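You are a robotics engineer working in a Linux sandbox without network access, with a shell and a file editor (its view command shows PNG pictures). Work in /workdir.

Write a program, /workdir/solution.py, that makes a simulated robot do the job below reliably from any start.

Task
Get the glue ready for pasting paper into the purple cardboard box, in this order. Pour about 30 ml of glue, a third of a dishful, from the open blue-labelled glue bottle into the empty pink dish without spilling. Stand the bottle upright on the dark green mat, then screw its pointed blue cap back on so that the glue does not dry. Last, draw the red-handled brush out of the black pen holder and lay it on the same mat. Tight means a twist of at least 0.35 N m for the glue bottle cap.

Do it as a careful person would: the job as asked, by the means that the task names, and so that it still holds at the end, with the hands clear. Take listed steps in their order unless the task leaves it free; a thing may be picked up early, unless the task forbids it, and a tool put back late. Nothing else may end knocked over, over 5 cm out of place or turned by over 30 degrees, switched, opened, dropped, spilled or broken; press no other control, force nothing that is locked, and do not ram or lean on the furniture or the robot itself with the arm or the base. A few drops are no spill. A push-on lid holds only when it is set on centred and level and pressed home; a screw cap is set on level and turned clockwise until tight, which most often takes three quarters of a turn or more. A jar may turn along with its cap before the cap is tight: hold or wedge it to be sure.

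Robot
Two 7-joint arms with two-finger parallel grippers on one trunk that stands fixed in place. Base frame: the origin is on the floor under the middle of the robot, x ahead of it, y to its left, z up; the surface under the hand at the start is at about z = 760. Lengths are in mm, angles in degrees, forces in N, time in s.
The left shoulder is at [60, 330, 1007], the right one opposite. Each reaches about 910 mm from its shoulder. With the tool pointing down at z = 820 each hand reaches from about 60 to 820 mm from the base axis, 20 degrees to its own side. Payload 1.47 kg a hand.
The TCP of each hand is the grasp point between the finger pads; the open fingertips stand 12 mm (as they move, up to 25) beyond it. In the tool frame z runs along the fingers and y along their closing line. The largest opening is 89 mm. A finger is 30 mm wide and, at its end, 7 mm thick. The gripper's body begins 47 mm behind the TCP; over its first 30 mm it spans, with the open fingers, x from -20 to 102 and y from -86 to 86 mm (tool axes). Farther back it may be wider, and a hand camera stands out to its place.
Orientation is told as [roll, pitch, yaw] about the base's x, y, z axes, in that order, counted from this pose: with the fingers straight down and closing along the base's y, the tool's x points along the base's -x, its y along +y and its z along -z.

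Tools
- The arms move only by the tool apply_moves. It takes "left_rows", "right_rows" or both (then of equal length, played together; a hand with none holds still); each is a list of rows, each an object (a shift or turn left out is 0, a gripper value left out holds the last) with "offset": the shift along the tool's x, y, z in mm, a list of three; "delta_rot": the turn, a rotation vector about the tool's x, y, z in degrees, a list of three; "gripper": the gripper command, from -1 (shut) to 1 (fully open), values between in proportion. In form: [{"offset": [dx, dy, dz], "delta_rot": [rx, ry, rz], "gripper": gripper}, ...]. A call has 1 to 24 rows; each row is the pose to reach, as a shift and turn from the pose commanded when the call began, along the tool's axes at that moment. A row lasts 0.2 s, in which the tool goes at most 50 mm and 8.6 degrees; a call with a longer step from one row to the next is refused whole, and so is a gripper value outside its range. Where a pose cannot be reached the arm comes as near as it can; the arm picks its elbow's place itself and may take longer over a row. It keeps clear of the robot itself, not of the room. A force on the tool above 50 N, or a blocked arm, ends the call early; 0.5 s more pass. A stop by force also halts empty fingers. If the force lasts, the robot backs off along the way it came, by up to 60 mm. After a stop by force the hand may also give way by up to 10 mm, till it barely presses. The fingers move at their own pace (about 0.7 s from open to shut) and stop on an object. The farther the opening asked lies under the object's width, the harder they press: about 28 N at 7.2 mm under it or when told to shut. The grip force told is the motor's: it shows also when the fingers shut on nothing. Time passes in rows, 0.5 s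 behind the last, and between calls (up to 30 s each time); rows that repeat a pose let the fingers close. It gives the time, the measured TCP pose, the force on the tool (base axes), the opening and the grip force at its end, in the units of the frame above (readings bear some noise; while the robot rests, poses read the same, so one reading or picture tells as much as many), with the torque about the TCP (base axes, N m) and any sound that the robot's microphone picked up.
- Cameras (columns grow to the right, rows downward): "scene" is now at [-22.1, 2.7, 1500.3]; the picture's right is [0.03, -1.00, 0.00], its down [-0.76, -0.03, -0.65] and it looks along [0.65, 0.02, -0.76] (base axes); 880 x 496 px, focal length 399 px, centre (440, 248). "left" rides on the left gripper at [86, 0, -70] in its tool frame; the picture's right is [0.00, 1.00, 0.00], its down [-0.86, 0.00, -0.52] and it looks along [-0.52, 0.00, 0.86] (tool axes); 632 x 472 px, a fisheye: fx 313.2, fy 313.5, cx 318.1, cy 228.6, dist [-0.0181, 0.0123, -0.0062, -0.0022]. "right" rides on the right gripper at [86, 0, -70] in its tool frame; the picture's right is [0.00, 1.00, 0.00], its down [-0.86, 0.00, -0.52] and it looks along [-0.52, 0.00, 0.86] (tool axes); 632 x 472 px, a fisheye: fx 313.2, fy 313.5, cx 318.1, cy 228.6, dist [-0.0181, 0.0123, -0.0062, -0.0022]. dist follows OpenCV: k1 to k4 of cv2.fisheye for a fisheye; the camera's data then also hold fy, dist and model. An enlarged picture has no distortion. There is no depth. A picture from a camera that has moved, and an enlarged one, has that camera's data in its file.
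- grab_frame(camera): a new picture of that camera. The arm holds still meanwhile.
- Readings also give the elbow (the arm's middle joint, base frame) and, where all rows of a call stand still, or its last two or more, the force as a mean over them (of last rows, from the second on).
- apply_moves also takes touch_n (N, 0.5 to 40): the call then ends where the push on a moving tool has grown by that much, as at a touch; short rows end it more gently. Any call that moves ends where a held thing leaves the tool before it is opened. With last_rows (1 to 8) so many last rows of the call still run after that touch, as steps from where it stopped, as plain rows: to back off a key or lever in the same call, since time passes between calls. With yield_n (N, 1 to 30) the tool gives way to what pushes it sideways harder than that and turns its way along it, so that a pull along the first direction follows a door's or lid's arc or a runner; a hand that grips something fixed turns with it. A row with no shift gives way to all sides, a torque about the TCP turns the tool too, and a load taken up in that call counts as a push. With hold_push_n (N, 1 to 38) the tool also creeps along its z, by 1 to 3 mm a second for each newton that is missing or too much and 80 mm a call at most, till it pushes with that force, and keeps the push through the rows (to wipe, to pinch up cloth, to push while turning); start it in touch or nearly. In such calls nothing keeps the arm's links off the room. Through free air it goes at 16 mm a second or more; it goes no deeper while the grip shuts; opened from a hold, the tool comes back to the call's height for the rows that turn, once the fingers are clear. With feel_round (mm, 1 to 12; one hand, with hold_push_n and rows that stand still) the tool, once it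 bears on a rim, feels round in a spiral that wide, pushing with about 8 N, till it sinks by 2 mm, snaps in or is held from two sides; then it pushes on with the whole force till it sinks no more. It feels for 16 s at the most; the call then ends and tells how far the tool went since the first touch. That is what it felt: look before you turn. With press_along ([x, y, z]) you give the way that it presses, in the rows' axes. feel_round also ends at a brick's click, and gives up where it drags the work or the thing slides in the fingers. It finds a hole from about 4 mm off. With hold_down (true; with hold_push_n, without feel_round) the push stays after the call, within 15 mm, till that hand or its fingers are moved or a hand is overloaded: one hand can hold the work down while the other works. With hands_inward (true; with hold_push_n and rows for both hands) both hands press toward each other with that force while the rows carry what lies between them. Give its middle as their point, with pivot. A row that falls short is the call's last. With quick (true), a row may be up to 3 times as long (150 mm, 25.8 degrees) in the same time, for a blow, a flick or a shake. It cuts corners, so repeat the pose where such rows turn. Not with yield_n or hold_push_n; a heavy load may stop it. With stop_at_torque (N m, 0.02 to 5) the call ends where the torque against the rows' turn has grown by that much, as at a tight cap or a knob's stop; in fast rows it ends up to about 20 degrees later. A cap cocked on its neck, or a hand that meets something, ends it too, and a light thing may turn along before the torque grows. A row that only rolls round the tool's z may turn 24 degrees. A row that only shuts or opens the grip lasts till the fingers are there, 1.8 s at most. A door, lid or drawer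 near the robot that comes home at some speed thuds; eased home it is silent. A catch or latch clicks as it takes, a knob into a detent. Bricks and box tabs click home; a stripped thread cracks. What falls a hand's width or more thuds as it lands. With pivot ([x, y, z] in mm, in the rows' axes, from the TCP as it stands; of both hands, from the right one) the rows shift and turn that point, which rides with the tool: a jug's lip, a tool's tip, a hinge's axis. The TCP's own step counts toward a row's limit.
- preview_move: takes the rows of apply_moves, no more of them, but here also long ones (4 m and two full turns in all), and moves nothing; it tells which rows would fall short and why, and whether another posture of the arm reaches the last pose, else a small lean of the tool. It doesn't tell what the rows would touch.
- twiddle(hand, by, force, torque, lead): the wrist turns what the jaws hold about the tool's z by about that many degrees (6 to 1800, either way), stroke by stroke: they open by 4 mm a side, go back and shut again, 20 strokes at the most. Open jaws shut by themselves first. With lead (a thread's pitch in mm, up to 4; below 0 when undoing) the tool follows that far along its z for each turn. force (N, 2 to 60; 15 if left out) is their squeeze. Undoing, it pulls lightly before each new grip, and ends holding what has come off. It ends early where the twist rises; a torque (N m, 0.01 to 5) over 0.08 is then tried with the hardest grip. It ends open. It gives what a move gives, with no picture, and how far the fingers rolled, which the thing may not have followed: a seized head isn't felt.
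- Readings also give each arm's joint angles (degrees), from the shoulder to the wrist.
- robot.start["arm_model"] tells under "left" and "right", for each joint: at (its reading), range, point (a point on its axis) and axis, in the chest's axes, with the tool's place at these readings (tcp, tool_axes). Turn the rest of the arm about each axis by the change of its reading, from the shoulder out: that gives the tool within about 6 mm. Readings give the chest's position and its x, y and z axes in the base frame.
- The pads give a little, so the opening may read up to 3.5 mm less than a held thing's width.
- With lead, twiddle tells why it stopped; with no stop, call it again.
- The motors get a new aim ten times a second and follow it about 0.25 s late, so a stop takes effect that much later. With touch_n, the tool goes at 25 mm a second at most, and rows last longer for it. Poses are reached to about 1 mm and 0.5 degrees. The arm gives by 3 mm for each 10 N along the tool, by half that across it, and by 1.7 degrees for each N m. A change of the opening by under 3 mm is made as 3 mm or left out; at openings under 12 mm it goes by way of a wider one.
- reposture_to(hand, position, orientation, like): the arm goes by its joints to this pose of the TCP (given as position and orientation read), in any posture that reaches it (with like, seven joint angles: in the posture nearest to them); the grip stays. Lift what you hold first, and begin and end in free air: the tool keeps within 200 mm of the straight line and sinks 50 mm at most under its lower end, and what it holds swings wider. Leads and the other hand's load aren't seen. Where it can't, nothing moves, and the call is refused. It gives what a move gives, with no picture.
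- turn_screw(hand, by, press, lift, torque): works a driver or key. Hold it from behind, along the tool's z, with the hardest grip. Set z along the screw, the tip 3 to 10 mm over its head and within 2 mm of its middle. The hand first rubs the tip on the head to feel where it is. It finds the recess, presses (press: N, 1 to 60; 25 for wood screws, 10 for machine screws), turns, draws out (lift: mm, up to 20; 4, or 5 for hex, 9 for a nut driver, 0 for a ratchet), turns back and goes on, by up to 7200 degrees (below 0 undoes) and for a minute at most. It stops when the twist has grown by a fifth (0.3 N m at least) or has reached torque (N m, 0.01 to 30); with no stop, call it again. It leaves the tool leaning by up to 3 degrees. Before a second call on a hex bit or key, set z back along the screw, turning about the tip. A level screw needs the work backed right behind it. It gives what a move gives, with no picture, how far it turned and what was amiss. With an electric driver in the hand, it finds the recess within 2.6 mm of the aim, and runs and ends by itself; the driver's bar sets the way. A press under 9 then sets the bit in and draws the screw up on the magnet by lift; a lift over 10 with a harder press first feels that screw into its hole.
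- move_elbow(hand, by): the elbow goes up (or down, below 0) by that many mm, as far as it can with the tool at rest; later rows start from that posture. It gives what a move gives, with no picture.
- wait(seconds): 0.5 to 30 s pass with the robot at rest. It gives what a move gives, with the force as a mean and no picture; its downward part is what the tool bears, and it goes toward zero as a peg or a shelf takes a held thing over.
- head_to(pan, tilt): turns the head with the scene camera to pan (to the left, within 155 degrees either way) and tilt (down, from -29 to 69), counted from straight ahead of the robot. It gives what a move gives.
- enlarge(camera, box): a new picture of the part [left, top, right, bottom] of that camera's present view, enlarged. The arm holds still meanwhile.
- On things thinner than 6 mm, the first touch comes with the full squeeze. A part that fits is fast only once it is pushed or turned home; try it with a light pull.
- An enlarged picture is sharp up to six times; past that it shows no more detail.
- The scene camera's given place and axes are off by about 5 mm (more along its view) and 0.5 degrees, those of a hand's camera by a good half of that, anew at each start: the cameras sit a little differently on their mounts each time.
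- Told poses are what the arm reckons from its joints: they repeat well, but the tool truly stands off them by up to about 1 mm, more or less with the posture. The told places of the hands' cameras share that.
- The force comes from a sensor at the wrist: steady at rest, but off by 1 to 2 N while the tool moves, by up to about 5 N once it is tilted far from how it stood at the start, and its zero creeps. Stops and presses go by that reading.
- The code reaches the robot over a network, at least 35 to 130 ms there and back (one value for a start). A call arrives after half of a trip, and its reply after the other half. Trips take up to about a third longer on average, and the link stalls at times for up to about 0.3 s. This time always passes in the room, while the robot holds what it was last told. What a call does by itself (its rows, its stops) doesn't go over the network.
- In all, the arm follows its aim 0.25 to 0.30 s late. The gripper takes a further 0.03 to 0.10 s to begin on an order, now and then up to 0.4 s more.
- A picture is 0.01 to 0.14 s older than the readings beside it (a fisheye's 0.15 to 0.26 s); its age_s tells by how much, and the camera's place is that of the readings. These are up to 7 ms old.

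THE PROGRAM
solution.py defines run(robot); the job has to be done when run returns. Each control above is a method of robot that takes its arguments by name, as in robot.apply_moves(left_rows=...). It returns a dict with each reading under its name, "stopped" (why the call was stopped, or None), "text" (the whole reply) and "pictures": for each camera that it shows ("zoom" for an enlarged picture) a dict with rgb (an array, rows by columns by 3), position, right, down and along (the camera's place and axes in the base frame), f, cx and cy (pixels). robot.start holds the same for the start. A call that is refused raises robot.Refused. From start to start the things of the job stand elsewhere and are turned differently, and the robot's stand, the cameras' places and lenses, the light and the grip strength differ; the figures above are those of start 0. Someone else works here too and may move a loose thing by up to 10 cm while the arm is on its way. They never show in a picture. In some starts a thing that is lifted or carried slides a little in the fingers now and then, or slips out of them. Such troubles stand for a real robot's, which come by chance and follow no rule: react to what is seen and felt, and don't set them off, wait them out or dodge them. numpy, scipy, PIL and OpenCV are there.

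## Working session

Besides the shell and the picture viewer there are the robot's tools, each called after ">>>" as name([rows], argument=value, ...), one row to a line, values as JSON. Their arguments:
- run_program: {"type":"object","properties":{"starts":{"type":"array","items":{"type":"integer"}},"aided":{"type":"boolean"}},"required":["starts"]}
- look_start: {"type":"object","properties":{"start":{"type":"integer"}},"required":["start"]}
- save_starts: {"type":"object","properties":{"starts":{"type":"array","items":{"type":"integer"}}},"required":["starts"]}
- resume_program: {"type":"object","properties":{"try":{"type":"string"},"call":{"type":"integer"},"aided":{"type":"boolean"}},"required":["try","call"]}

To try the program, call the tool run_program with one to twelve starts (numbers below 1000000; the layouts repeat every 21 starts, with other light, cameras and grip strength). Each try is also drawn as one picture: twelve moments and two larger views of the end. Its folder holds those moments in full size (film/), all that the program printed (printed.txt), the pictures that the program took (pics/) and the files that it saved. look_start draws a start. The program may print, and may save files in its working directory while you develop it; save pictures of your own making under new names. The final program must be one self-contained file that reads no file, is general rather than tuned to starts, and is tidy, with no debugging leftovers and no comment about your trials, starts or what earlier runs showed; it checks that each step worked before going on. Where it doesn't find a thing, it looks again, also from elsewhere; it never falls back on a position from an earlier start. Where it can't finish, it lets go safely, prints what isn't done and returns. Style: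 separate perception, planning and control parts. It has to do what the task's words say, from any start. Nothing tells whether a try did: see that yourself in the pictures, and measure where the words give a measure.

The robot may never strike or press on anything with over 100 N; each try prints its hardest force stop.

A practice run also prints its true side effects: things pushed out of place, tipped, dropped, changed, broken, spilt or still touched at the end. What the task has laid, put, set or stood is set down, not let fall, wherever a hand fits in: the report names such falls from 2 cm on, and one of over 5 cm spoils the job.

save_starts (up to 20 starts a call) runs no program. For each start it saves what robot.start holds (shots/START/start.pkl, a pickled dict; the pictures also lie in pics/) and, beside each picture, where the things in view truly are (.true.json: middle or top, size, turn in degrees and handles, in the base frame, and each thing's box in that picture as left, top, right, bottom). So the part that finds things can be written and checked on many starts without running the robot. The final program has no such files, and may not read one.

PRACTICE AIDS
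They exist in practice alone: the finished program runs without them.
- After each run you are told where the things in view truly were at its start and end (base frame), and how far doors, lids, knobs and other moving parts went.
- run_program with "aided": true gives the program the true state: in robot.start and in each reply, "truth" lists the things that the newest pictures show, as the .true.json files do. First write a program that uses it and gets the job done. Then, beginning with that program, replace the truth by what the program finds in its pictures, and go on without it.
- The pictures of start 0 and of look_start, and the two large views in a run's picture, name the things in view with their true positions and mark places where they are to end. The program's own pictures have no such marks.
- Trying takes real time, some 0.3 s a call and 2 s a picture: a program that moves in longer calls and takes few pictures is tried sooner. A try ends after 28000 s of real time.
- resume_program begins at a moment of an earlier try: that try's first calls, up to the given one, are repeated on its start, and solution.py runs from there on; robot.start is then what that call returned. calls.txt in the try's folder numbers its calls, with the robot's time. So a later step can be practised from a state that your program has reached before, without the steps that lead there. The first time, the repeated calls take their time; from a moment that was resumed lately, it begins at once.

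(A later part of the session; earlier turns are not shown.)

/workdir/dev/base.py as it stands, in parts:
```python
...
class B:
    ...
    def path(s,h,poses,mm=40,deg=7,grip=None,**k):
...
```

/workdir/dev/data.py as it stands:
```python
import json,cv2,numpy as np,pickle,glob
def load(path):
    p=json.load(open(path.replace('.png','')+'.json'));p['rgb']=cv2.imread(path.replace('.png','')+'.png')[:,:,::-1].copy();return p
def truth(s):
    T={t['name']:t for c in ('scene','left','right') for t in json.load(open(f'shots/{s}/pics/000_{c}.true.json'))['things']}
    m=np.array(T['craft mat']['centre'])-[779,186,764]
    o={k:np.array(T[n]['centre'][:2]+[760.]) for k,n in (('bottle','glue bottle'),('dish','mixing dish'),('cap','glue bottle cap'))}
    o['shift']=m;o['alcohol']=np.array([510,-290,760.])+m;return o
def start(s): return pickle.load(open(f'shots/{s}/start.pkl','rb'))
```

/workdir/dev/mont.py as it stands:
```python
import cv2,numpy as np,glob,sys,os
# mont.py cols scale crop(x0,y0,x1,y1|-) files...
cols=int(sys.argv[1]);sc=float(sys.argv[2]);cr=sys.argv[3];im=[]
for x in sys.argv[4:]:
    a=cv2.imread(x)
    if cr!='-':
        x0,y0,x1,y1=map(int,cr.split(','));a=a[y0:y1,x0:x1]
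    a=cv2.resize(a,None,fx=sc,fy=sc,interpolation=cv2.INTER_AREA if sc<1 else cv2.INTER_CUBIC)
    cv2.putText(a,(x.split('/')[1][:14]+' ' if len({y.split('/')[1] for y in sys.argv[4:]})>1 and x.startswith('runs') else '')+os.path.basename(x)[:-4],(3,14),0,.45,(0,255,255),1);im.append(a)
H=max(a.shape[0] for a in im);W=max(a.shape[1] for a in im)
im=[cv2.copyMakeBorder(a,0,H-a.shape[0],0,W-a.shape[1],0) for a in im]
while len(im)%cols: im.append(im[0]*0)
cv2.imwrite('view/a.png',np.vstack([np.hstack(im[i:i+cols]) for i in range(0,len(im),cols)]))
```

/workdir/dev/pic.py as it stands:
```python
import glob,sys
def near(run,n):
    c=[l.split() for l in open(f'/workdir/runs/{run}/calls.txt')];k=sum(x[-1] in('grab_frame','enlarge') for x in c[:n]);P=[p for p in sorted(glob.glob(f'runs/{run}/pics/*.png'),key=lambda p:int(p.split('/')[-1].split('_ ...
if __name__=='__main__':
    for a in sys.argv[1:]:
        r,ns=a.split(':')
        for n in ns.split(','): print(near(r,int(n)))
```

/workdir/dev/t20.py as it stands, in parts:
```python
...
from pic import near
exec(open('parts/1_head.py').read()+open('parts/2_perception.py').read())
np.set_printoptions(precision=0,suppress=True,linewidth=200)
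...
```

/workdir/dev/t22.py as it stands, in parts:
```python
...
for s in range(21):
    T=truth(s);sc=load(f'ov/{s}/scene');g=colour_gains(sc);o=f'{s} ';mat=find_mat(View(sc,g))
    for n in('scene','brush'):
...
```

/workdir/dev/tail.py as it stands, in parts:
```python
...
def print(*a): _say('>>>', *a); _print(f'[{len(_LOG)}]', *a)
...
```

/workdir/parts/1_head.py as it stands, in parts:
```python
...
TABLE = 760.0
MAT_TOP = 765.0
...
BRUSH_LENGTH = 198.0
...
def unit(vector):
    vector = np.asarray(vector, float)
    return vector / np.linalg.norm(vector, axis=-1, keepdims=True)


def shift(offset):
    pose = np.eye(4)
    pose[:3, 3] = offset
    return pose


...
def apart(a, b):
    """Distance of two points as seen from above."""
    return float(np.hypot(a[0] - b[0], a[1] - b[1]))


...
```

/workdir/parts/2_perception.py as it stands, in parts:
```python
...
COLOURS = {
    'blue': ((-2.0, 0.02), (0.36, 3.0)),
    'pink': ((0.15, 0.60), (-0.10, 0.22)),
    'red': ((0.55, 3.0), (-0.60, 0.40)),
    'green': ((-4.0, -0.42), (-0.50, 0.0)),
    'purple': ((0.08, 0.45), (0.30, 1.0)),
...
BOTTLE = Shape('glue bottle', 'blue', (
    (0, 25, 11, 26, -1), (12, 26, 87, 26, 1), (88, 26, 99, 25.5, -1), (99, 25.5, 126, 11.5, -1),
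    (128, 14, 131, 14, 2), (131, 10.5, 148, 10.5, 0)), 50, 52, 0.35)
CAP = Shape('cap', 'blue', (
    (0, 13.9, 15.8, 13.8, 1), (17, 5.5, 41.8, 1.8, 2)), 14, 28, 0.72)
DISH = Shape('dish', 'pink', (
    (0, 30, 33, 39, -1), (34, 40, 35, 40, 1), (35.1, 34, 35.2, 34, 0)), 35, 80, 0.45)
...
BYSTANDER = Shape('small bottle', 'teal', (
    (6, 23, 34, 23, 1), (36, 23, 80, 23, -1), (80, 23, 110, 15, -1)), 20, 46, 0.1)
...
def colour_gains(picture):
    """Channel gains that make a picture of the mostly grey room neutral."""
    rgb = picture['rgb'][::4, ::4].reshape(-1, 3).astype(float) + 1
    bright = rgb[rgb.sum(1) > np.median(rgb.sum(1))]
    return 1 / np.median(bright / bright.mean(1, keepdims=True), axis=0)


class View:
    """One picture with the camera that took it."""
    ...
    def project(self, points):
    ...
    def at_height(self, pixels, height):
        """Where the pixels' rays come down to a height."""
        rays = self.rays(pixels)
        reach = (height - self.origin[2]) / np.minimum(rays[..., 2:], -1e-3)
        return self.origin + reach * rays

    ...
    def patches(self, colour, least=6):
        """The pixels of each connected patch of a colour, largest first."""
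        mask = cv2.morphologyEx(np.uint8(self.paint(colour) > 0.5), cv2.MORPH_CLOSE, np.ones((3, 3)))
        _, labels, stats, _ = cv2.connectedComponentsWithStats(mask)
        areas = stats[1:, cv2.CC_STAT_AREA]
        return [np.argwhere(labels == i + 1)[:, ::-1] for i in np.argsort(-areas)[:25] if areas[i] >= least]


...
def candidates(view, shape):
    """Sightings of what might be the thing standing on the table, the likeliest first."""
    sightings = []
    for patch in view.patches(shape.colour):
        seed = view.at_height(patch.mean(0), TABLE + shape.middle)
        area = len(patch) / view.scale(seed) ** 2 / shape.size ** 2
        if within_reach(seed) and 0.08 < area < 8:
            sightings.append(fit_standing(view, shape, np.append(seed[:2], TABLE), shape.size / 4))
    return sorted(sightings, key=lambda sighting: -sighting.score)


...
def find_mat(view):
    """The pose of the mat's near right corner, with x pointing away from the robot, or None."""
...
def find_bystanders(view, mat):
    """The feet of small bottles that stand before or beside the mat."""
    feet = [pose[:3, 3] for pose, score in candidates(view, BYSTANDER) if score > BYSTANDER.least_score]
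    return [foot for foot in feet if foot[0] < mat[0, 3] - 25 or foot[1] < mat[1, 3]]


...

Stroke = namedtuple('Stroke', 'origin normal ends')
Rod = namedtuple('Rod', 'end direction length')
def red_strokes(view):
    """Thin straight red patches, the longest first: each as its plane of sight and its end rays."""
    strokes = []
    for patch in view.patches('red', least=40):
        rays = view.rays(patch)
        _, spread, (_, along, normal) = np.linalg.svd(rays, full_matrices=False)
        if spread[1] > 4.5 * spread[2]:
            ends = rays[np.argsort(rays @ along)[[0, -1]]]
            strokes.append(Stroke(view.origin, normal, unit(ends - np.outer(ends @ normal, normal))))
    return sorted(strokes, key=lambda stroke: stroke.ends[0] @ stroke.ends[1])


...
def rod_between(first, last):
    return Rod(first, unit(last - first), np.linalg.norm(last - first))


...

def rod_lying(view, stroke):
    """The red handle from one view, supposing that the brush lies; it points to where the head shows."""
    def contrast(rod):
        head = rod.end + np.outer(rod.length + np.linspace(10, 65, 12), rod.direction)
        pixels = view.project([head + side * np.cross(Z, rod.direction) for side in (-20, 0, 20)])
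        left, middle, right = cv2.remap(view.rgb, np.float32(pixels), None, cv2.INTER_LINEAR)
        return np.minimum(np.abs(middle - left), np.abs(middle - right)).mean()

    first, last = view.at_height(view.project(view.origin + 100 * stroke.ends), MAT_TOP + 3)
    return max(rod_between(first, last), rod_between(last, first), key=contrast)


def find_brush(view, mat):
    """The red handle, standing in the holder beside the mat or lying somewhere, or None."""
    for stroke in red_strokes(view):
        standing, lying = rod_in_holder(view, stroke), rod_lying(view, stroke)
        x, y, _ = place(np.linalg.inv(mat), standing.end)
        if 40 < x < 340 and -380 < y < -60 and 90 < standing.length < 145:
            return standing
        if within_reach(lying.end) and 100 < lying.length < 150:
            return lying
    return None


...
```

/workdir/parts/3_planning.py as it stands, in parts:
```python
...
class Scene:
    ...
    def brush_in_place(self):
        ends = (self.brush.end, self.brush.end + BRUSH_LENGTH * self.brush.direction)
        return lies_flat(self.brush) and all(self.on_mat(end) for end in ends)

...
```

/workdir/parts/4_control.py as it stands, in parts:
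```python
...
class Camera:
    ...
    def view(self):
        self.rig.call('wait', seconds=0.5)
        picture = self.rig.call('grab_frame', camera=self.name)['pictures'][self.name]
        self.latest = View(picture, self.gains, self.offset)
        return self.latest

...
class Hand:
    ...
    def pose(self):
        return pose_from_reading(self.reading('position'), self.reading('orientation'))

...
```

```bash
cd /workdir; cat runs/017_start5/dev.txt | cut -c1-190 | grep -v 'fit_held neck'; echo; grep -n -i 'brush\|rod_\|glue_in\|tilt' runs/017_start3/dev.txt | cut -c1-200 | head -24; echo; sed -n '/left the tool/,$p' runs/017_start7/dev.txt | cut -c1-190 | grep -v 'scene dish\|scene glue'
```

```text
[6] find scene glue bottle [464.5  70.5 760. ]  true ([459.0, 71.0, 834.0], 0) 
[7] find scene dish [404.5 229.6 760. ]  true ([402.0, 230.0, 777.0], 0) 
[9] find scene cap [ 435.  -182.2  760. ]  true ([430.0, -180.0, 781.0], 0) 
[9] steps_done 0 t=6.5 
[9] choose handle the bottle: left merit 0.45 (60, (60, 1), 45) [ 83.  34. -19.  82. -41. 105. 127.] 
[14] find left glue bottle [456.3  69.9 760. ]  true ([459.0, 71.0, 834.0], 0) 
[17] find left glue bottle [457.5  72.4 760. ]  true ([459.0, 71.0, 834.0], 0) 
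[20] shut_on glue bottle 51.2 [454.7  67.6 833.1] F [-0.1 -0.2  1.4]  
[26] take_bottle weight 1.50 (57s)
[28] required pour: merit 0.60 ((60, 1), 45) [ 77.  30. -22. 108. -46.  83. 137.] 
[34] find left dish [401.7 228.6 760. ]  true ([402.0, 230.0, 777.0], 0) 
[35] glue_in_dish 0.0 share 0.000 
[35] first_tilt -> 84.5 
[45] find left dish [401.6 228.8 760. ]  true ([402.0, 230.0, 777.0], 0) 
[46] glue_in_dish 11.5 share 0.414 
[46] next_tilt -> 87.5 
[56] find left dish [401.4 229.  760. ]  true ([402.0, 230.0, 777.0], 0) 
[57] glue_in_dish 20.2 share 0.535 
[57] next_tilt -> 89.9 
[67] find left dish [401.8 229.1 760. ]  true ([402.0, 230.0, 777.0], 0) 
[68] glue_in_dish 28.2 share 0.577 
[71] required the mat: merit 0.80 (45,) [ 65.  32. -30. 106. -20. 100. 148.] 
[74] find_mat_edge -7.845405993939266 mat [673.7 -77.4] 
[79] feel_down True [714.3  80.8 838.6] F [0.  0.1 1.2] 
[86] find scene glue bottle [725.3  85.4 765. ]  true ([717.0, 85.0, 839.0], 0) 
[86] correct [-9.6 -2.7 -0. ] 
[90] find scene glue bottle [715.3  82.4 765. ]  true ([717.0, 85.0, 839.0], 0) 
[92] find scene cap [ 425.4 -185.   760. ]  true ([430.0, -180.0, 781.0], 0) 
[93] find scene dish None  true ([402.0, 230.0, 777.0], 0) 
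[93] steps_done 2 t=159.4 
[93] choose handle the cap: left merit 0.38 (-30, -11) [ 53.  20.   5.  92. -10.  56.  32.] 
[98] find left cap [ 429.4 -179.1  760. ]  true ([430.0, -180.0, 781.0], 0) 
[102] find left cap [ 427.9 -179.8  760. ]  true ([430.0, -180.0, 781.0], 0) 
[106] find left cap [ 430.7 -178.7  760. ]  true ([430.0, -180.0, 781.0], 0) 
[106] calibration (array([ 430. , -181.1,  774. ]), array([ 1.5, -1.7,  0.2])) from (array([ 427.9, -179.8,  774. ]), array([ 430.7, -178.7,  774. ])) 
[110] find left cap [ 429.9 -181.2  760. ]  true ([430.0, -180.0, 781.0], 0) 
[114] shut_on cap 27.5 [ 425.8 -179.6  789.9] F [0.4 0.2 0.1] ([430.0, -181.0, 781.0], 1) 
[117] fit_held cap [-2.9  0.8 29.1] lean 14.2 score 0.75 
[122] find_neck [718.7  83.7 765. ] true ([717.0, 85.0, 839.0], 0) 
[122] required hold the bottle: merit 0.57 (-10,) [ 79.  32. -33.  99. -55.  39. -76.] 
[128] find_neck [718.9  83.8 765. ] true ([717.0, 85.0, 839.0], 0) 
[130] shut_on glue bottle 50.0 [710.9  85.1 825.2] F [-0.1  0.4 -0.1]  
[133] find_neck [718.8  83.6 765. ] true ([718.0, 85.0, 839.0], 0) 
[136] fit_held cap [-1.   0.3 27.2] lean 11.2 score 0.71 
[141] find_neck [718.5  83.7 765. ] true ([717.0, 85.0, 839.0], 0) 
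[144] fit_held cap [-0.5  0.6 27.5] lean 10.2 score 0.71 
[147] feel_down True [714.   81.9 932. ] F [0.3 0.4 0.7] 
[148] seat_cap True 0.01 (77s)
[151] shut_on cap 27.5 [713.2  81.9 931.5] F [0.1 0.  0.6] ([718.0, 85.0, 923.0], 0) 
[156] shut_on cap 27.2 [713.2  81.5 930.9] F [0.5 0.2 0.9] ([718.0, 84.0, 922.0], 0) 
[161] shut_on cap 27.2 [713.2  81.6 930.5] F [0.3 0.9 0.1] ([718.0, 84.0, 922.0], 0) 
[166] shut_on cap 27.5 [713.4  81.1 929.9] F [0.3 0.9 0.2] ([718.0, 84.0, 921.0], 0) 
[177] tighten [0.01, 0.01, 0.41, 0.46, 0.51, 0.58] ([718.0, 84.0, 921.0], 0) (154s)
[187] find scene glue bottle [716.3  82.5 765. ]  true ([717.0, 85.0, 839.0], 0) 
[190] find scene dish [394.2 226.5 760. ]  true ([402.0, 230.0, 777.0], 0) 
[194] find_brush (array([ 861.5, -309.8,  937. ]), array([ 11.3,  46. , -88.1]), 119) true ([866.0, -257.0, 851.0], 30) 
[194] steps_done 3 t=290.9 (25s)
[194] choose handle the brush: right merit 0.32 ((20, 180), 5) [ 17.  26.  -6.  85. -46.  39. -78.] 
[202] rod_from_strokes [ 868.9 -309.3  937.2] [ -1.8  53.1 -84.7] 132 true ([866.0, -257.0, 851.0], 30) 
[208] rod_from_strokes [ 865.4 -304.3  934. ] [  0.1  51.8 -85.5] 99 true ([866.0, -257.0, 851.0], 30) 
[210] shut_on brush 10.5 [ 856.4 -283.8  906.3] F [-0.2  0.5 -0.2]  
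[214] feel_down True [744.  -33.6 794.3] F [0.1 0.6 0.8] 
[221] find scene glue bottle [716.5  82.5 765. ]  true ([717.0, 85.0, 839.0], 0) 
[223] find scene dish [394.  226.4 760. ]  true ([402.0, 230.0, 777.0], 0) 
[227] find_brush (array([705.3, -34.6, 768. ]), array([98.8, 15.7, -0. ]), 137) true ([801.0, -16.0, 771.0], 89) 
[227] steps_done 4 t=340.8 (23s)
[227] >>> All steps are done.

16:[34] glue_in_dish 0.0 share 0.000 
17:[34] first_tilt -> 84.0 
20:[45] glue_in_dish 6.8 share 0.248 
21:[45] next_tilt -> 87.0 
24:[56] glue_in_dish 16.0 share 0.507 
25:[56] next_tilt -> 90.0 
28:[67] glue_in_dish 30.8 share 0.590 
65:[194] find_brush (array([ 804.2, -356.8,  937. ]), array([  8.4,  48.1, -87.3]), 120) true ([816.0, -307.0, 851.0], 30) 
67:[194] choose handle the brush: right merit 0.44 ((40, 180), 35) [ 17.  23.  -6.  84. -38.  53. -80.] 
68:[202] rod_from_strokes [ 817.1 -353.6  935.3] [  0.4  51.  -86. ] 135 true ([816.0, -307.0, 851.0], 30) 
69:[208] rod_from_strokes [ 818.5 -355.3  934.7] [ -0.7  52.3 -85.2] 124 true ([816.0, -307.0, 851.0], 30) 
70:[210] shut_on brush 9.9 [ 811.1 -332.3  908.3] F [-0.3 -0.3  0.5]  
74:[227] find_brush (array([762.1,  -2. , 768. ]), array([-81.6, -57.7,   0. ]), 134) true ([733.0, -24.0, 771.0], 89) 
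76:[227] >>> Trouble: no clear way to handle the brush
79:[239] find_brush (array([763.1,  -1.4, 768. ]), array([-81.6, -57.8,   0. ]), 136) true ([733.0, -24.0, 771.0], 89) 
81:[239] >>> Trouble: no clear way to handle the brush
84:[251] find_brush (array([762.1,  -2. , 768. ]), array([-81.7, -57.7,   0. ]), 134) true ([733.0, -24.0, 771.0], 89) 
86:[251] >>> Trouble: no clear way to handle the brush
89:[263] find_brush (array([762.4,  -1.6, 768. ]), array([-81.6, -57.8,   0. ]), 135) true ([733.0, -24.0, 771.0], 89) 
91:[263] >>> Trouble: no clear way to handle the brush
94:[275] find_brush (array([762.2,  -2.2, 768. ]), array([-81.7, -57.7,  -0. ]), 134) true ([733.0, -24.0, 771.0], 89) 
96:[275] >>> Trouble: no clear way to handle the brush
99:[287] find_brush (array([762.1,  -2. , 768. ]), array([-81.6, -57.8,   0. ]), 134) true ([733.0, -24.0, 771.0], 89) 
101:[287] >>> Trouble: no clear way to handle the brush

[129] STOP stopped in row 8 (left hand): the held thing left the tool; the commanded pose is now the measured one
[129] >>> Trouble: stopped in row 8 (left hand): the held thing left the tool; the commanded pose is now the measured one
[139] find scene cap [403.1 -96.3 779.5] FALLEN az 114 true ([387.0, -82.0, 771.0], 115) 
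[140] steps_done 2 t=214.2 
[140] choose stand the cap up: right merit 0.74 (Pickup(lean=56, roll=180, righting=90), 0) [ 72.  16. -13. 113. -40.  91. 139.] 
[145] find right cap [ 392.8 -101.1  779.5] FALLEN az 114 true ([387.0, -82.0, 771.0], 115) 
[150] find right cap [ 393.5 -101.1  779.5] FALLEN az 114 true ([387.0, -82.0, 771.0], 115) 
[153] shut_on cap 27.2 [386.1 -84.6 789.2] F [-0.4 -0.5  2.7] ([385.0, -82.0, 771.0], 116) 
[156] feel_down True [ 434.7 -142.5  789.4] F [0.1 0.1 0.4] 
[165] find scene cap [ 438.7 -140.2  760. ]  true ([431.0, -144.0, 781.0], 0) 
[166] steps_done 2 t=255.6 
[166] choose handle the cap: left merit 0.47 (-30, -7) [ 51.  14.   3. 100.  -8.  53.  27.] 
[171] find left cap [ 429.9 -143.6  760. ]  true ([431.0, -144.0, 781.0], 0) 
[175] find left cap [ 430.6 -144.2  760. ]  true ([431.0, -144.0, 781.0], 0) 
[179] find left cap [ 430.2 -144.1  760. ]  true ([431.0, -144.0, 781.0], 0) 
[179] calibration (array([ 430.5, -144.1,  774. ]), array([-2.5,  1.4, -0.1])) from (array([ 430.6, -144.2,  774. ]), array([ 430.2, -144.1,  774. ])) 
[183] find left cap [ 430.6 -144.5  760. ]  true ([431.0, -144.0, 781.0], 0) 
[187] shut_on cap 27.6 [ 426.8 -142.1  790.2] F [-0.2 -0.2  0.2] ([430.0, -144.0, 781.0], 0) 
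[190] fit_held cap [-2.7  0.6 29.4] lean 14.1 score 0.75 
[195] find_neck [717.7 127.1 765. ] true ([717.0, 127.0, 839.0], 0) 
[195] required hold the bottle: merit 0.54 (-10,) [ 78.  38. -31.  90. -49.  42. -80.] 
[201] find_neck [717.7 127.2 765. ] true ([717.0, 127.0, 839.0], 0) 
[204] shut_on glue bottle 51.2 [709.9 128.8 826.6] F [-0.4  0.6  0. ]  
[207] find_neck [717.9 127.3 765. ] true ([717.0, 128.0, 839.0], 0) 
[210] fit_held cap [-1.6  0.2 28.8] lean 12.3 score 0.71 
[214] find_neck [717.9 128.  765. ] true ([717.0, 128.0, 839.0], 0) 
[217] fit_held cap [-1.2 -0.2 28.8] lean 11.6 score 0.71 
[221] feel_down True [714.2 126.6 943. ] F [0.5 0.  0.5] 
[222] STOP stopped in row 3 (left hand): it sank and bears again, or is held from two sides; the commanded pose is now the measured one
[222] TEXT the left tool went since the first touch: [-2.3, -1.6, -10.2]
[223] seat_cap True 0.04 (93s)
[226] shut_on cap 27.2 [711.8 124.3 931.9] F [0.1 0.  0.6] ([716.0, 127.0, 923.0], 1) 
[231] shut_on cap 27.2 [711.9 124.6 931.9] F [1.  0.  0.5] ([716.0, 127.0, 922.0], 1) 
[236] shut_on cap 27.6 [711.3 124.5 930.8] F [ 0.3 -0.1  0.2] ([717.0, 127.0, 922.0], 0) 
[241] shut_on cap 27.2 [711.4 124.2 930.3] F [ 0.2 -0.4  0.4] ([717.0, 127.0, 921.0], 0) 
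[252] tighten [0.02, 0.02, 0.42, 0.45, 0.51, 0.59] ([717.0, 126.0, 921.0], 0) (146s)
[268] find_brush (array([ 860.3, -247.6,  937. ]), array([ 10.9,  46. , -88.1]), 119) true ([866.0, -207.0, 851.0], 30) 
[268] steps_done 3 t=384.1 (21s)
[268] choose handle the brush: right merit 0.29 ((10, 180), 35) [ 45.  26. -37.  96. -37.  21. -82.] 
[276] rod_from_strokes [ 866.  -255.7  934.9] [  1.1  51.3 -85.8] 127 true ([866.0, -207.0, 851.0], 30) 
[282] rod_from_strokes [ 868.6 -257.6  935.1] [ -3.3  53.2 -84.6] 100 true ([866.0, -207.0, 851.0], 30) 
[284] shut_on brush 9.9 [ 858.  -239.   906.6] F [ 0.  -0.2 -0.1]  
[288] feel_down True [743.8  38.4 794.6] F [0.3 0.  0.8] 
[301] find_brush (array([717.5,  19.8, 768. ]), array([82.3, 56.8,  0. ]), 143) true ([794.0, 74.0, 773.0], 93) 
[301] steps_done 4 t=430.4 
[301] >>> All steps are done.
```

```bash
cd /workdir; python3 dev/mont.py 3 0.6 - $(python3 dev/pic.py 017_start3:227 017_start7:301 017_start5:227,93,89,194); python3 - <<'E'
import sys;sys.path.insert(0,'dev')
from data import *
from pic import near
exec(''.join(open(f).read() for f in sorted(glob.glob('parts/[123]*.py'))))
r='017_start5';g=colour_gains(load(f'runs/{r}/pics/000_scene'))
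for n in (89,93,190):
    f=near(r,n);v=View(load(f),g);print(f,[(c.pose[:2,3].round(),round(c.score,2)) for c in candidates(v,DISH)])
E
```

```text
runs/017_start5/pics/111_scene.png [(array([ 826., -258.]), np.float64(0.45)), (array([909., -63.]), np.float64(0.14)), (array([ 543., -159.]), np.float64(0.09)), (array([420., 261.]), np.float64(0.05))]
runs/017_start5/pics/115_zoom.png []
runs/017_start5/pics/222_zoom.png [(array([423., 239.]), np.float64(0.05))]
```

View /workdir/view/a.png

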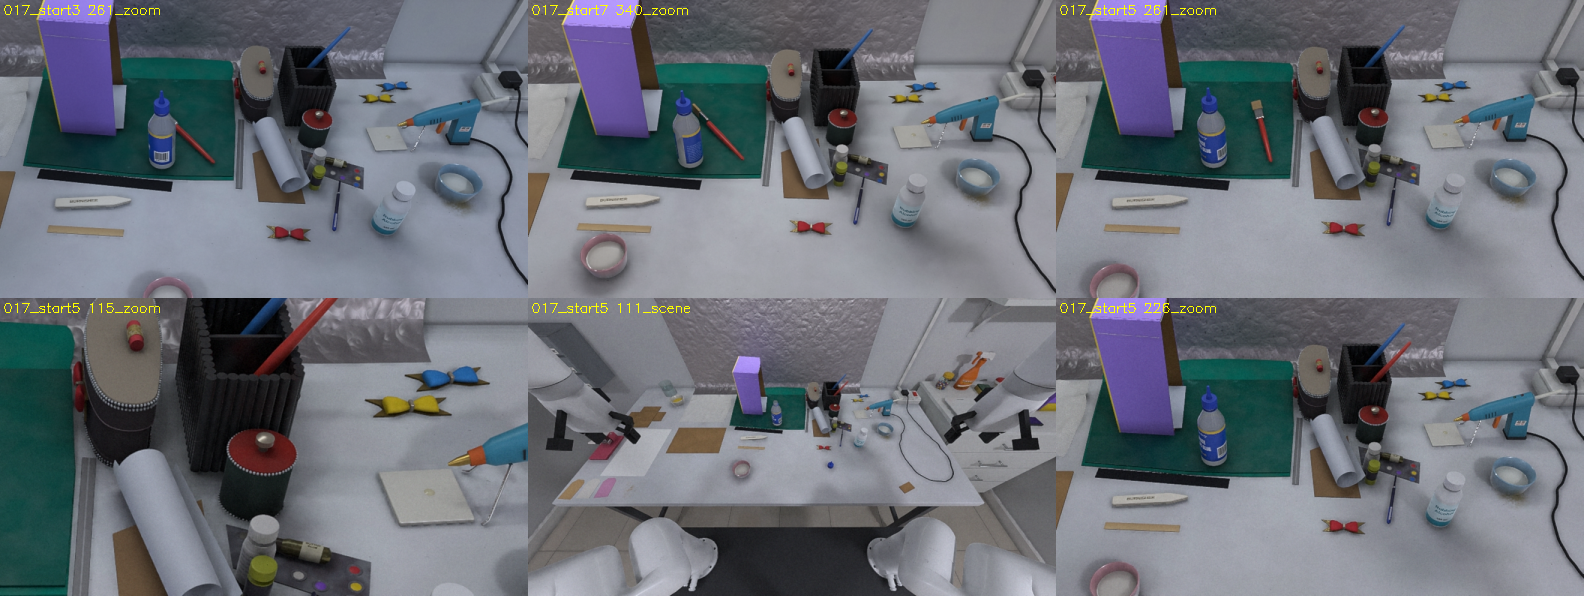

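```bash
cd /workdir; cat > dev/t24.py <<'E'
import sys,re,time;sys.path.insert(0,'dev')
from data import *
from pic import near
exec(''.join(open(f).read() for f in sorted(glob.glob('parts/[123]*.py'))))
np.set_printoptions(precision=2,suppress=True,linewidth=200)
for r,n in (('017_start3',227),('017_start7',301),('017_start5',227)):
    v=View(load(near(r,n)),colour_gains(load(f'runs/{r}/pics/000_scene')))
    for patch in v.patches('red',40)[:2]:
        P=v.at_height(patch,768);w=np.linalg.norm(P-v.origin,axis=1)**3;c=np.average(P,0,w);d=np.linalg.svd(P-c)[2][0];d*=np.sign(d[0]);t=(P-c)@d
        print(r,c.round(),d,t.min().round(),t.max().round())
cases=[(f'ov/{s}/scene',f'ov/{s}/scene',truth(s)['dish']) for s in range(21)]
for r in glob.glob('runs/01[57]_*'):
    L=[re.match(r'\[(\d+)\] find scene dish .* true \(\[(.*)\]',l) for l in open(r+'/dev.txt')];L=[m for m in L if m]
    S=sorted(glob.glob(r+'/pics/*_scene.png'),key=lambda p:int(p.split('/')[-1].split('_')[0]))
    for f in S[3:4]: cases.append((f,r+'/pics/000_scene',np.array(eval(L[-1][2]))))
for low in (0.15,0.11):
  COLOURS['pink']=((low,0.6),COLOURS['pink'][1]);o=[]
  for f,f0,T in cases:
    v=View(load(f),colour_gains(load(f0)));c=candidates(v,DISH);k=[i for i,x in enumerate(c) if apart(x.pose[:3,3],T)<35]
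    o.append('%d:%.2f/%.0f'%(k[0],c[k[0]].score,apart(c[k[0]].pose[:3,3],T)) if k else 'NONE')
  print(low,*o)
E
python3 dev/t24.py
```

```text
017_start3 [ 795. -319.  768.] [ 0.88  0.48 -0.  ] -30.0 34.0
017_start3 [721. -42. 768.] [ 0.82  0.57 -0.  ] -71.0 64.0
017_start7 [ 822. -209.  768.] [ 0.18  0.98 -0.  ] -30.0 30.0
017_start7 [756.  58. 768.] [ 0.82  0.57 -0.  ] -78.0 66.0
017_start5 [ 856. -264.  768.] [0.69 0.73 0.  ] -30.0 32.0
017_start5 [789. -20. 768.] [0.99 0.16 0.  ] -75.0 63.0
0.15 0:0.79/7 0:0.71/3 0:0.76/8 0:0.75/3 0:0.71/7 0:0.71/2 0:0.74/20 0:0.68/23 0:0.74/10 0:0.68/12 0:0.76/6 0:0.71/9 0:0.73/3 0:0.76/15 0:0.74/2 0:0.75/8 0:0.77/4 0:0.71/3 0:0.74/9 0:0.75/8 0:0.74/10 0:0.49/4 0:0.55/9 0:0.54/21 0:0.48/10 0:0.47/25 0:0.48/25 0:0.46/1 0:0.58/7 0:0.51/14 0:0.43/1 0:0.47/5 0:0.47/8 0:0.49/2 0:0.49/2 NONE
0.11 0:0.75/7 0:0.67/2 0:0.60/8 0:0.69/3 0:0.68/7 0:0.66/1 0:0.73/20 0:0.68/23 0:0.66/10 0:0.71/13 0:0.69/5 0:0.74/9 0:0.72/3 0:0.73/16 0:0.62/2 0:0.68/8 0:0.71/4 0:0.65/4 0:0.69/9 0:0.72/7 0:0.70/11 0:0.57/4 0:0.65/9 0:0.63/21 3:0.02/26 0:0.56/25 0:0.56/24 0:0.53/1 NONE 0:0.60/14 0:0.48/2 NONE 0:0.54/8 0:0.57/2 0:0.58/2 0:0.51/1
```

```bash
cd /workdir; python3 - <<'E'
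def sub(s,a,b):
    assert s.count(a)==1,(s.count(a),a)
    return s.replace(a,b)
def between(s,a,b,new):
    i=s.index(a);j=s.index(b,i) if b else len(s)
    return s[:i]+new+s[j:]
p='parts/2_perception.py';s=open(p).read()
s=sub(s,"np.append(seed[:2], TABLE), shape.size / 4))","np.append(seed[:2], TABLE), shape.size / 6, 2))")
s=sub(s,"'origin normal ends')","'origin normal ends pixels')")
s=sub(s,"unit(ends - np.outer(ends @ normal, normal))))","unit(ends - np.outer(ends @ normal, normal)), patch))")
s=between(s,'def rod_lying','def find_brush','''def rod_lying(view, stroke):
    """The red handle from one view, supposing that the brush lies; it is thickest near the bristles."""
    points = view.at_height(stroke.pixels, MAT_TOP + 3)
    bulk = np.average(points, axis=0, weights=np.linalg.norm(points - view.origin, axis=1) ** 3)
    ends = view.at_height(view.project(view.origin + 100 * stroke.ends), MAT_TOP + 3)
    return rod_between(*sorted(ends, key=lambda end: -apart(end, bulk)))


''')
s=sub(s,"100 < lying.length < 150","95 < lying.length < 160")
open(p,'w').write(s)
p='parts/3_planning.py';s=open(p).read()
s=sub(s,"self.brush.end + BRUSH_LENGTH * self.brush.direction)","self.brush.end + self.brush.length * self.brush.direction)")
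open(p,'w').write(s)
E
sed -i 's/for low in (0.15,0.11)/for low in (0.15,0.13)/' dev/t24.py; python3 dev/t24.py | tail -2; python3 - <<'E'
import sys,time;sys.path.insert(0,'dev')
from data import *
from pic import near
exec(''.join(open(f).read() for f in sorted(glob.glob('parts/[123]*.py'))))
np.set_printoptions(precision=1,suppress=True,linewidth=200)
for r,n,m in (('017_start3',227,(626,-137)),('017_start7',301,(676,-37)),('017_start5',227,(676,-87))):
    v=View(load(near(r,n)),colour_gains(load(f'runs/{r}/pics/000_scene')));print(find_brush(v,shift([*m,765])))
for s in range(21):
    T=truth(s);sc=load(f'ov/{s}/scene');v=View(sc,colour_gains(sc));o=f'{s}';t=time.time()
    for k,sh in (('bottle',BOTTLE),('cap',CAP),('alcohol',BYSTANDER)):
        c=candidates(v,sh);i=[i for i,x in enumerate(c) if apart(x.pose[:3,3],T[k])<35]
        o+=f' | {k} '+('%d:%.2f/%.0f'%(i[0],c[i[0]].score,apart(c[i[0]].pose[:3,3],T[k])) if i else 'NONE')+' n%d'%sum(x.score>sh.least_score/3 for x in c)
    print(o,len(find_bystanders(v,find_mat(v))),'%.1f'%(time.time()-t))
E
```

```text
0.15 0:0.79/7 0:0.71/3 0:0.76/8 0:0.75/3 0:0.71/7 0:0.71/2 0:0.74/20 0:0.68/24 0:0.74/10 0:0.69/13 0:0.76/6 0:0.71/9 0:0.73/3 0:0.76/15 0:0.74/3 0:0.75/8 0:0.77/4 0:0.71/3 0:0.74/9 0:0.75/8 0:0.74/10 0:0.49/4 0:0.55/9 0:0.55/21 0:0.49/10 0:0.47/25 0:0.49/25 0:0.47/2 0:0.58/8 0:0.51/14 0:0.43/1 0:0.47/5 2:0.05/10 0:0.49/2 0:0.49/2 1:0.44/2
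0.13 0:0.79/7 0:0.72/3 0:0.70/9 0:0.75/3 0:0.72/7 0:0.71/2 0:0.76/20 0:0.70/23 0:0.73/10 0:0.72/13 0:0.75/6 0:0.74/9 0:0.75/3 0:0.77/15 0:0.70/2 0:0.74/8 0:0.76/4 0:0.71/3 0:0.74/9 0:0.76/8 0:0.74/10 0:0.54/4 0:0.61/9 0:0.61/21 0:0.55/10 0:0.53/24 0:0.54/25 0:0.52/1 NONE 0:0.57/14 0:0.47/1 0:0.53/5 0:0.52/8 0:0.55/2 0:0.55/2 1:0.48/1
Rod(end=array([662.4, -83.4, 768. ]), direction=array([ 0.8,  0.6, -0. ]), length=np.float64(134.40615775617118))
Rod(end=array([692. ,  13.5, 768. ]), direction=array([0.8, 0.6, 0. ]), length=np.float64(142.6520785511746))
Rod(end=array([714.9, -31.9, 768. ]), direction=array([1. , 0.2, 0. ]), length=np.float64(137.36339911569647))
0 | bottle 0:0.37/8 n2 | cap 0:0.87/7 n2 | alcohol 1:0.40/4 n4 3 0.7
1 | bottle 0:0.34/6 n2 | cap 0:0.84/3 n2 | alcohol 1:0.34/2 n3 2 0.7
2 | bottle 0:0.48/8 n3 | cap 0:0.89/6 n3 | alcohol 1:0.43/8 n2 1 0.7
3 | bottle 0:0.36/2 n2 | cap 0:0.85/1 n2 | alcohol 1:0.39/10 n2 1 0.6
4 | bottle 0:0.38/6 n2 | cap 0:0.86/5 n1 | alcohol 1:0.43/10 n4 2 0.8
5 | bottle 0:0.24/5 n2 | cap 0:0.80/4 n2 | alcohol 1:0.36/1 n3 2 0.6
6 | bottle 0:0.56/15 n3 | cap 0:0.85/18 n2 | alcohol 1:0.38/21 n2 1 0.6
7 | bottle 0:0.31/20 n2 | cap 0:0.82/19 n1 | alcohol 2:0.34/25 n3 2 0.7
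8 | bottle 0:0.28/8 n1 | cap 0:0.69/11 n2 | alcohol 1:0.34/19 n3 2 0.7
9 | bottle 0:0.37/10 n2 | cap 0:0.85/9 n2 | alcohol 1:0.41/13 n5 4 0.8
10 | bottle 0:0.25/6 n2 | cap 0:0.84/5 n2 | alcohol 2:0.24/1 n3 2 0.6
11 | bottle 0:0.26/6 n2 | cap 0:0.86/11 n2 | alcohol 1:0.39/22 n4 3 0.8
12 | bottle 0:0.31/3 n2 | cap 0:0.84/1 n2 | alcohol 0:0.40/5 n2 1 0.6
13 | bottle 0:0.26/17 n2 | cap 0:0.86/16 n2 | alcohol 2:0.41/21 n3 2 0.7
14 | bottle 0:0.53/3 n2 | cap 0:0.84/4 n2 | alcohol 0:0.37/1 n3 2 0.7
15 | bottle 0:0.22/9 n2 | cap 0:0.85/8 n3 | alcohol 2:0.36/2 n4 3 0.7
16 | bottle 0:0.60/5 n2 | cap 0:0.86/5 n1 | alcohol 2:0.40/4 n4 3 0.7
17 | bottle 0:0.40/5 n2 | cap 0:0.87/3 n3 | alcohol 1:0.40/5 n4 3 0.8
18 | bottle 0:0.53/9 n1 | cap 1:0.28/13 n2 | alcohol 1:0.38/19 n2 1 0.6
19 | bottle 0:0.37/5 n2 | cap 0:0.86/9 n2 | alcohol 1:0.41/18 n3 2 0.7
20 | bottle 0:0.45/10 n2 | cap 0:0.88/12 n2 | alcohol 0:0.43/15 n3 2 0.7
```

```bash
cd /workdir; sed -i 's/shape.size \/ 6, 2))/shape.size \/ 12, 4))/' parts/2_perception.py; python3 dev/t24.py | tail -2; python3 dev/t1.py | cut -c1-200; python3 dev/mont.py 2 0.6 - ov/18/cap.png ov/18/bottle.png
```

```text
0.15 0:0.79/7 0:0.71/3 0:0.76/8 0:0.75/3 0:0.71/7 0:0.71/2 0:0.74/20 0:0.68/24 0:0.74/10 0:0.69/13 0:0.76/6 0:0.71/9 0:0.73/3 0:0.76/15 0:0.74/3 0:0.75/8 0:0.77/4 0:0.71/3 0:0.74/9 0:0.75/8 0:0.74/10 0:0.49/4 0:0.55/9 0:0.55/21 0:0.49/10 0:0.47/25 0:0.49/25 0:0.47/2 0:0.58/8 0:0.51/14 0:0.43/1 0:0.47/5 0:0.48/8 0:0.49/2 0:0.49/2 1:0.44/2
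0.13 0:0.79/7 0:0.72/3 0:0.70/9 0:0.75/3 0:0.72/7 0:0.71/2 0:0.76/20 0:0.70/23 0:0.73/10 0:0.72/13 0:0.75/6 0:0.74/9 0:0.75/3 0:0.77/15 0:0.70/2 0:0.74/8 0:0.76/4 0:0.71/3 0:0.74/9 0:0.76/8 0:0.74/10 0:0.54/4 0:0.61/9 0:0.61/21 0:0.55/10 0:0.53/24 0:0.54/25 0:0.52/1 0:0.58/8 0:0.57/14 0:0.47/1 0:0.53/5 0:0.52/8 0:0.55/2 0:0.55/2 1:0.48/1
 0 | bot 0.37 [ 3.8 -6.3] bad 0.16 z0.74 [ 3.8 -6. ] | cap 0.87 [ 3.  -6.4] bad 0.31 z0.99 [ 3.2 -6.4] | dis 0.79 [ 1.8 -6.7] bad 0.27 z0.93 [ 2.2 -6.6] | alc 0.40 [-3.4 -2.6] bad 0.66 0.8s
 1 | bot 0.34 [6.3 2.2] bad 0.14 z0.78 [5.6 2.3] | cap 0.84 [ 2.5 -1.3] bad 0.31 z0.97 [ 3.5 -1.8] | dis 0.71 [3.2 0. ] bad 0.38 z0.86 [ 2.7 -0.1] | alc 0.34 [-3.1  1.7] bad 0.71 0.6s
 2 | bot 0.48 [7.6 2.1] bad 0.16 z0.61 [6.5 2.5] | cap 0.89 [5.6 3.5] bad 0.51 z0.98 [5.9 3.3] | dis 0.76 [6.1 5.8] bad 0.28 z0.85 [6.6 5.7] | alc 0.43 [1.6 4.9] bad 0.44 0.7s
 3 | bot 0.36 [ 2.5 -0.1] bad 0.14 z0.60 [ 1.3 -0.2] | cap 0.84 [0.1 0.3] bad 0.50 z0.98 [0.8 0.2] | dis 0.75 [2.7 0.5] bad 0.33 z0.92 [2.8 0.8] | alc 0.39 [-5.1  2.5] bad 0.51 0.6s
 4 | bot 0.38 [-3.8  4.4] bad 0.16 z0.81 [-4.7  4.8] | cap 0.86 [-3.6  3.2] bad 0.12 z0.99 [-2.9  3. ] | dis 0.71 [-6.6  2.4] bad 0.32 z0.87 [-6.2  2.4] | alc 0.43 [-6.7  6.7] bad 0.71 0.7s
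 5 | bot 0.24 [ 4.9 -0. ] bad 0.13 z0.72 [ 5.4 -0.3] | cap 0.80 [ 3.8 -2.1] bad 0.35 z0.98 [ 5.  -2.2] | dis 0.71 [1.9 0.2] bad 0.38 z0.83 [ 2.8 -0.4] | alc 0.36 [-2.  -0.8] bad 0.71 0.9s
 6 | bot 0.56 [-14.2  -6.2] bad 0.15 z0.75 [-14.8  -5.8] | cap 0.85 [-15.9  -7.5] bad 0.38 z0.97 [-15.7  -7.8] | dis 0.74 [-18.4  -7.5] bad 0.31 z0.89 [-18.   -7.6] | alc 0.38 [-20.3  -4.4] bad 0.41 1
 7 | bot 0.31 [-19.2  -7. ] bad 0.13 z0.75 [-18.7  -4.1] | cap 0.82 [-18.3  -2.8] bad 0.20 z0.98 [-17.5  -2.9] | dis 0.68 [-21.7  -7.7] bad 0.33 z0.81 [-20.5  -7.3] | alc NONE bad 0.71 0.8s
 8 | bot 0.28 [-5.1  4.9] bad 0.10 z0.67 [-5.   6.8] | cap 0.69 [-6.2  8.7] bad 0.49 z0.84 [-5.5  8.2] | dis 0.74 [-6.3  7.3] bad 0.38 z0.91 [-6.   7.2] | alc 0.34 [-12.7  15.1] bad 0.71 0.9s
 9 | bot 0.37 [-7.6 -6. ] bad 0.14 z0.72 [-7.6 -6.8] | cap 0.85 [-7.9 -5.9] bad 0.26 z0.98 [-7.4 -5.9] | dis 0.68 [-8.7 -8.7] bad 0.28 z0.83 [-8.8 -9.6] | alc 0.41 [-14.8  -2. ] bad 0.72 1.0s
10 | bot 0.25 [ 4.9 -4. ] bad 0.14 z0.73 [ 6.  -2.6] | cap 0.84 [ 4.8 -1.1] bad 0.29 z0.98 [ 5.5 -1.3] | dis 0.76 [6.3 0.7] bad 0.34 z0.92 [6.4 0.3] | alc 0.24 [-0.5 -0.1] bad 0.70 0.8s
11 | bot 0.26 [-2.5  5.5] bad 0.15 z0.59 [-3.   5.9] | cap 0.86 [-2.6 10.6] bad 0.43 z0.97 [-2.4 10.3] | dis 0.71 [-2.6  8.2] bad 0.10 z0.85 [-2.6  8.2] | alc 0.39 [-11.1  16.3] bad 0.64 0.8s
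12 | bot 0.31 [-0.2  2.9] bad 0.14 z0.75 [-0.7  0.4] | cap 0.84 [-0.6 -1. ] bad 0.17 z0.99 [-0.2 -1.1] | dis 0.73 [-2.9 -0.7] bad 0.35 z0.92 [-2.9 -0.8] | alc 0.41 [-5.9  3.6] bad 0.35 0.6s
13 | bot 0.26 [-16.2   1.6] bad 0.14 z0.65 [-16.6   3.1] | cap 0.86 [-15.3   5.4] bad 0.36 z0.98 [-14.4   5.1] | dis 0.76 [-14.6   4.6] bad 0.25 z0.88 [-14.1   4.5] | alc 0.41 [-21.5  11.4] bad 0.72 0
14 | bot 0.53 [ 2.7 -0.8] bad 0.14 z0.78 [ 1.8 -0.4] | cap 0.84 [ 3.1 -1.6] bad 0.45 z0.98 [ 3.6 -1.8] | dis 0.74 [2.2 0.4] bad 0.37 z0.83 [3.1 0.9] | alc 0.37 [-0.  -0.2] bad 0.32 0.9s
15 | bot 0.22 [ 8.7 -1.5] bad 0.15 z0.59 [ 8.  -1.2] | cap 0.85 [ 7.9 -0.8] bad 0.50 z0.98 [ 7.9 -1.2] | dis 0.75 [ 7.5 -3. ] bad 0.31 z0.87 [ 8.1 -2.2] | alc 0.36 [0.1 2.4] bad 0.64 0.7s
16 | bot 0.60 [ 5.  -1.8] bad 0.14 z0.80 [ 5.  -1.9] | cap 0.86 [ 4.4 -2.4] bad 0.20 z0.99 [ 5.  -2.5] | dis 0.77 [ 2.3 -3.1] bad 0.30 z0.90 [ 2.8 -2.8] | alc 0.40 [-1.7  0.8] bad 0.72 0.6s
17 | bot 0.41 [4.9 0.6] bad 0.15 z0.61 [3.8 1.2] | cap 0.86 [3.1 0.2] bad 0.56 z0.98 [3.5 0.2] | dis 0.71 [1.5 2.9] bad 0.29 z0.78 [2.8 2.5] | alc 0.40 [-4.7  3.8] bad 0.66 0.7s
18 | bot 0.53 [-3.2  8.1] bad 0.11 z0.73 [-4.2  8.3] | cap 0.28 [-0.6 13.1] bad 0.37 z0.39 [-2.7 10.1] | dis 0.74 [-1.3  9.2] bad 0.31 z0.86 [-0.5  9.2] | alc 0.38 [-15.1  14.7] bad 0.55 0.7s
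19 | bot 0.37 [-0.6  5.5] bad 0.15 z0.72 [-0.6  5.5] | cap 0.86 [-1.8  8.2] bad 0.36 z0.97 [-1.3  8. ] | dis 0.75 [2.3 7.2] bad 0.32 z0.93 [2.7 6.9] | alc 0.41 [-8.  10.3] bad 0.71 0.6s
20 | bot 0.45 [ -3.1 -10.5] bad 0.16 z0.69 [ -3.3 -10.4] | cap 0.88 [ -6.6 -10.3] bad 0.37 z0.98 [ -6.1 -10.1] | dis 0.74 [-4.8 -9.2] bad 0.26 z0.91 [-4.8 -9.6] | alc 0.43 [-11.9  -9.7] bad 0.39 0.6s
```

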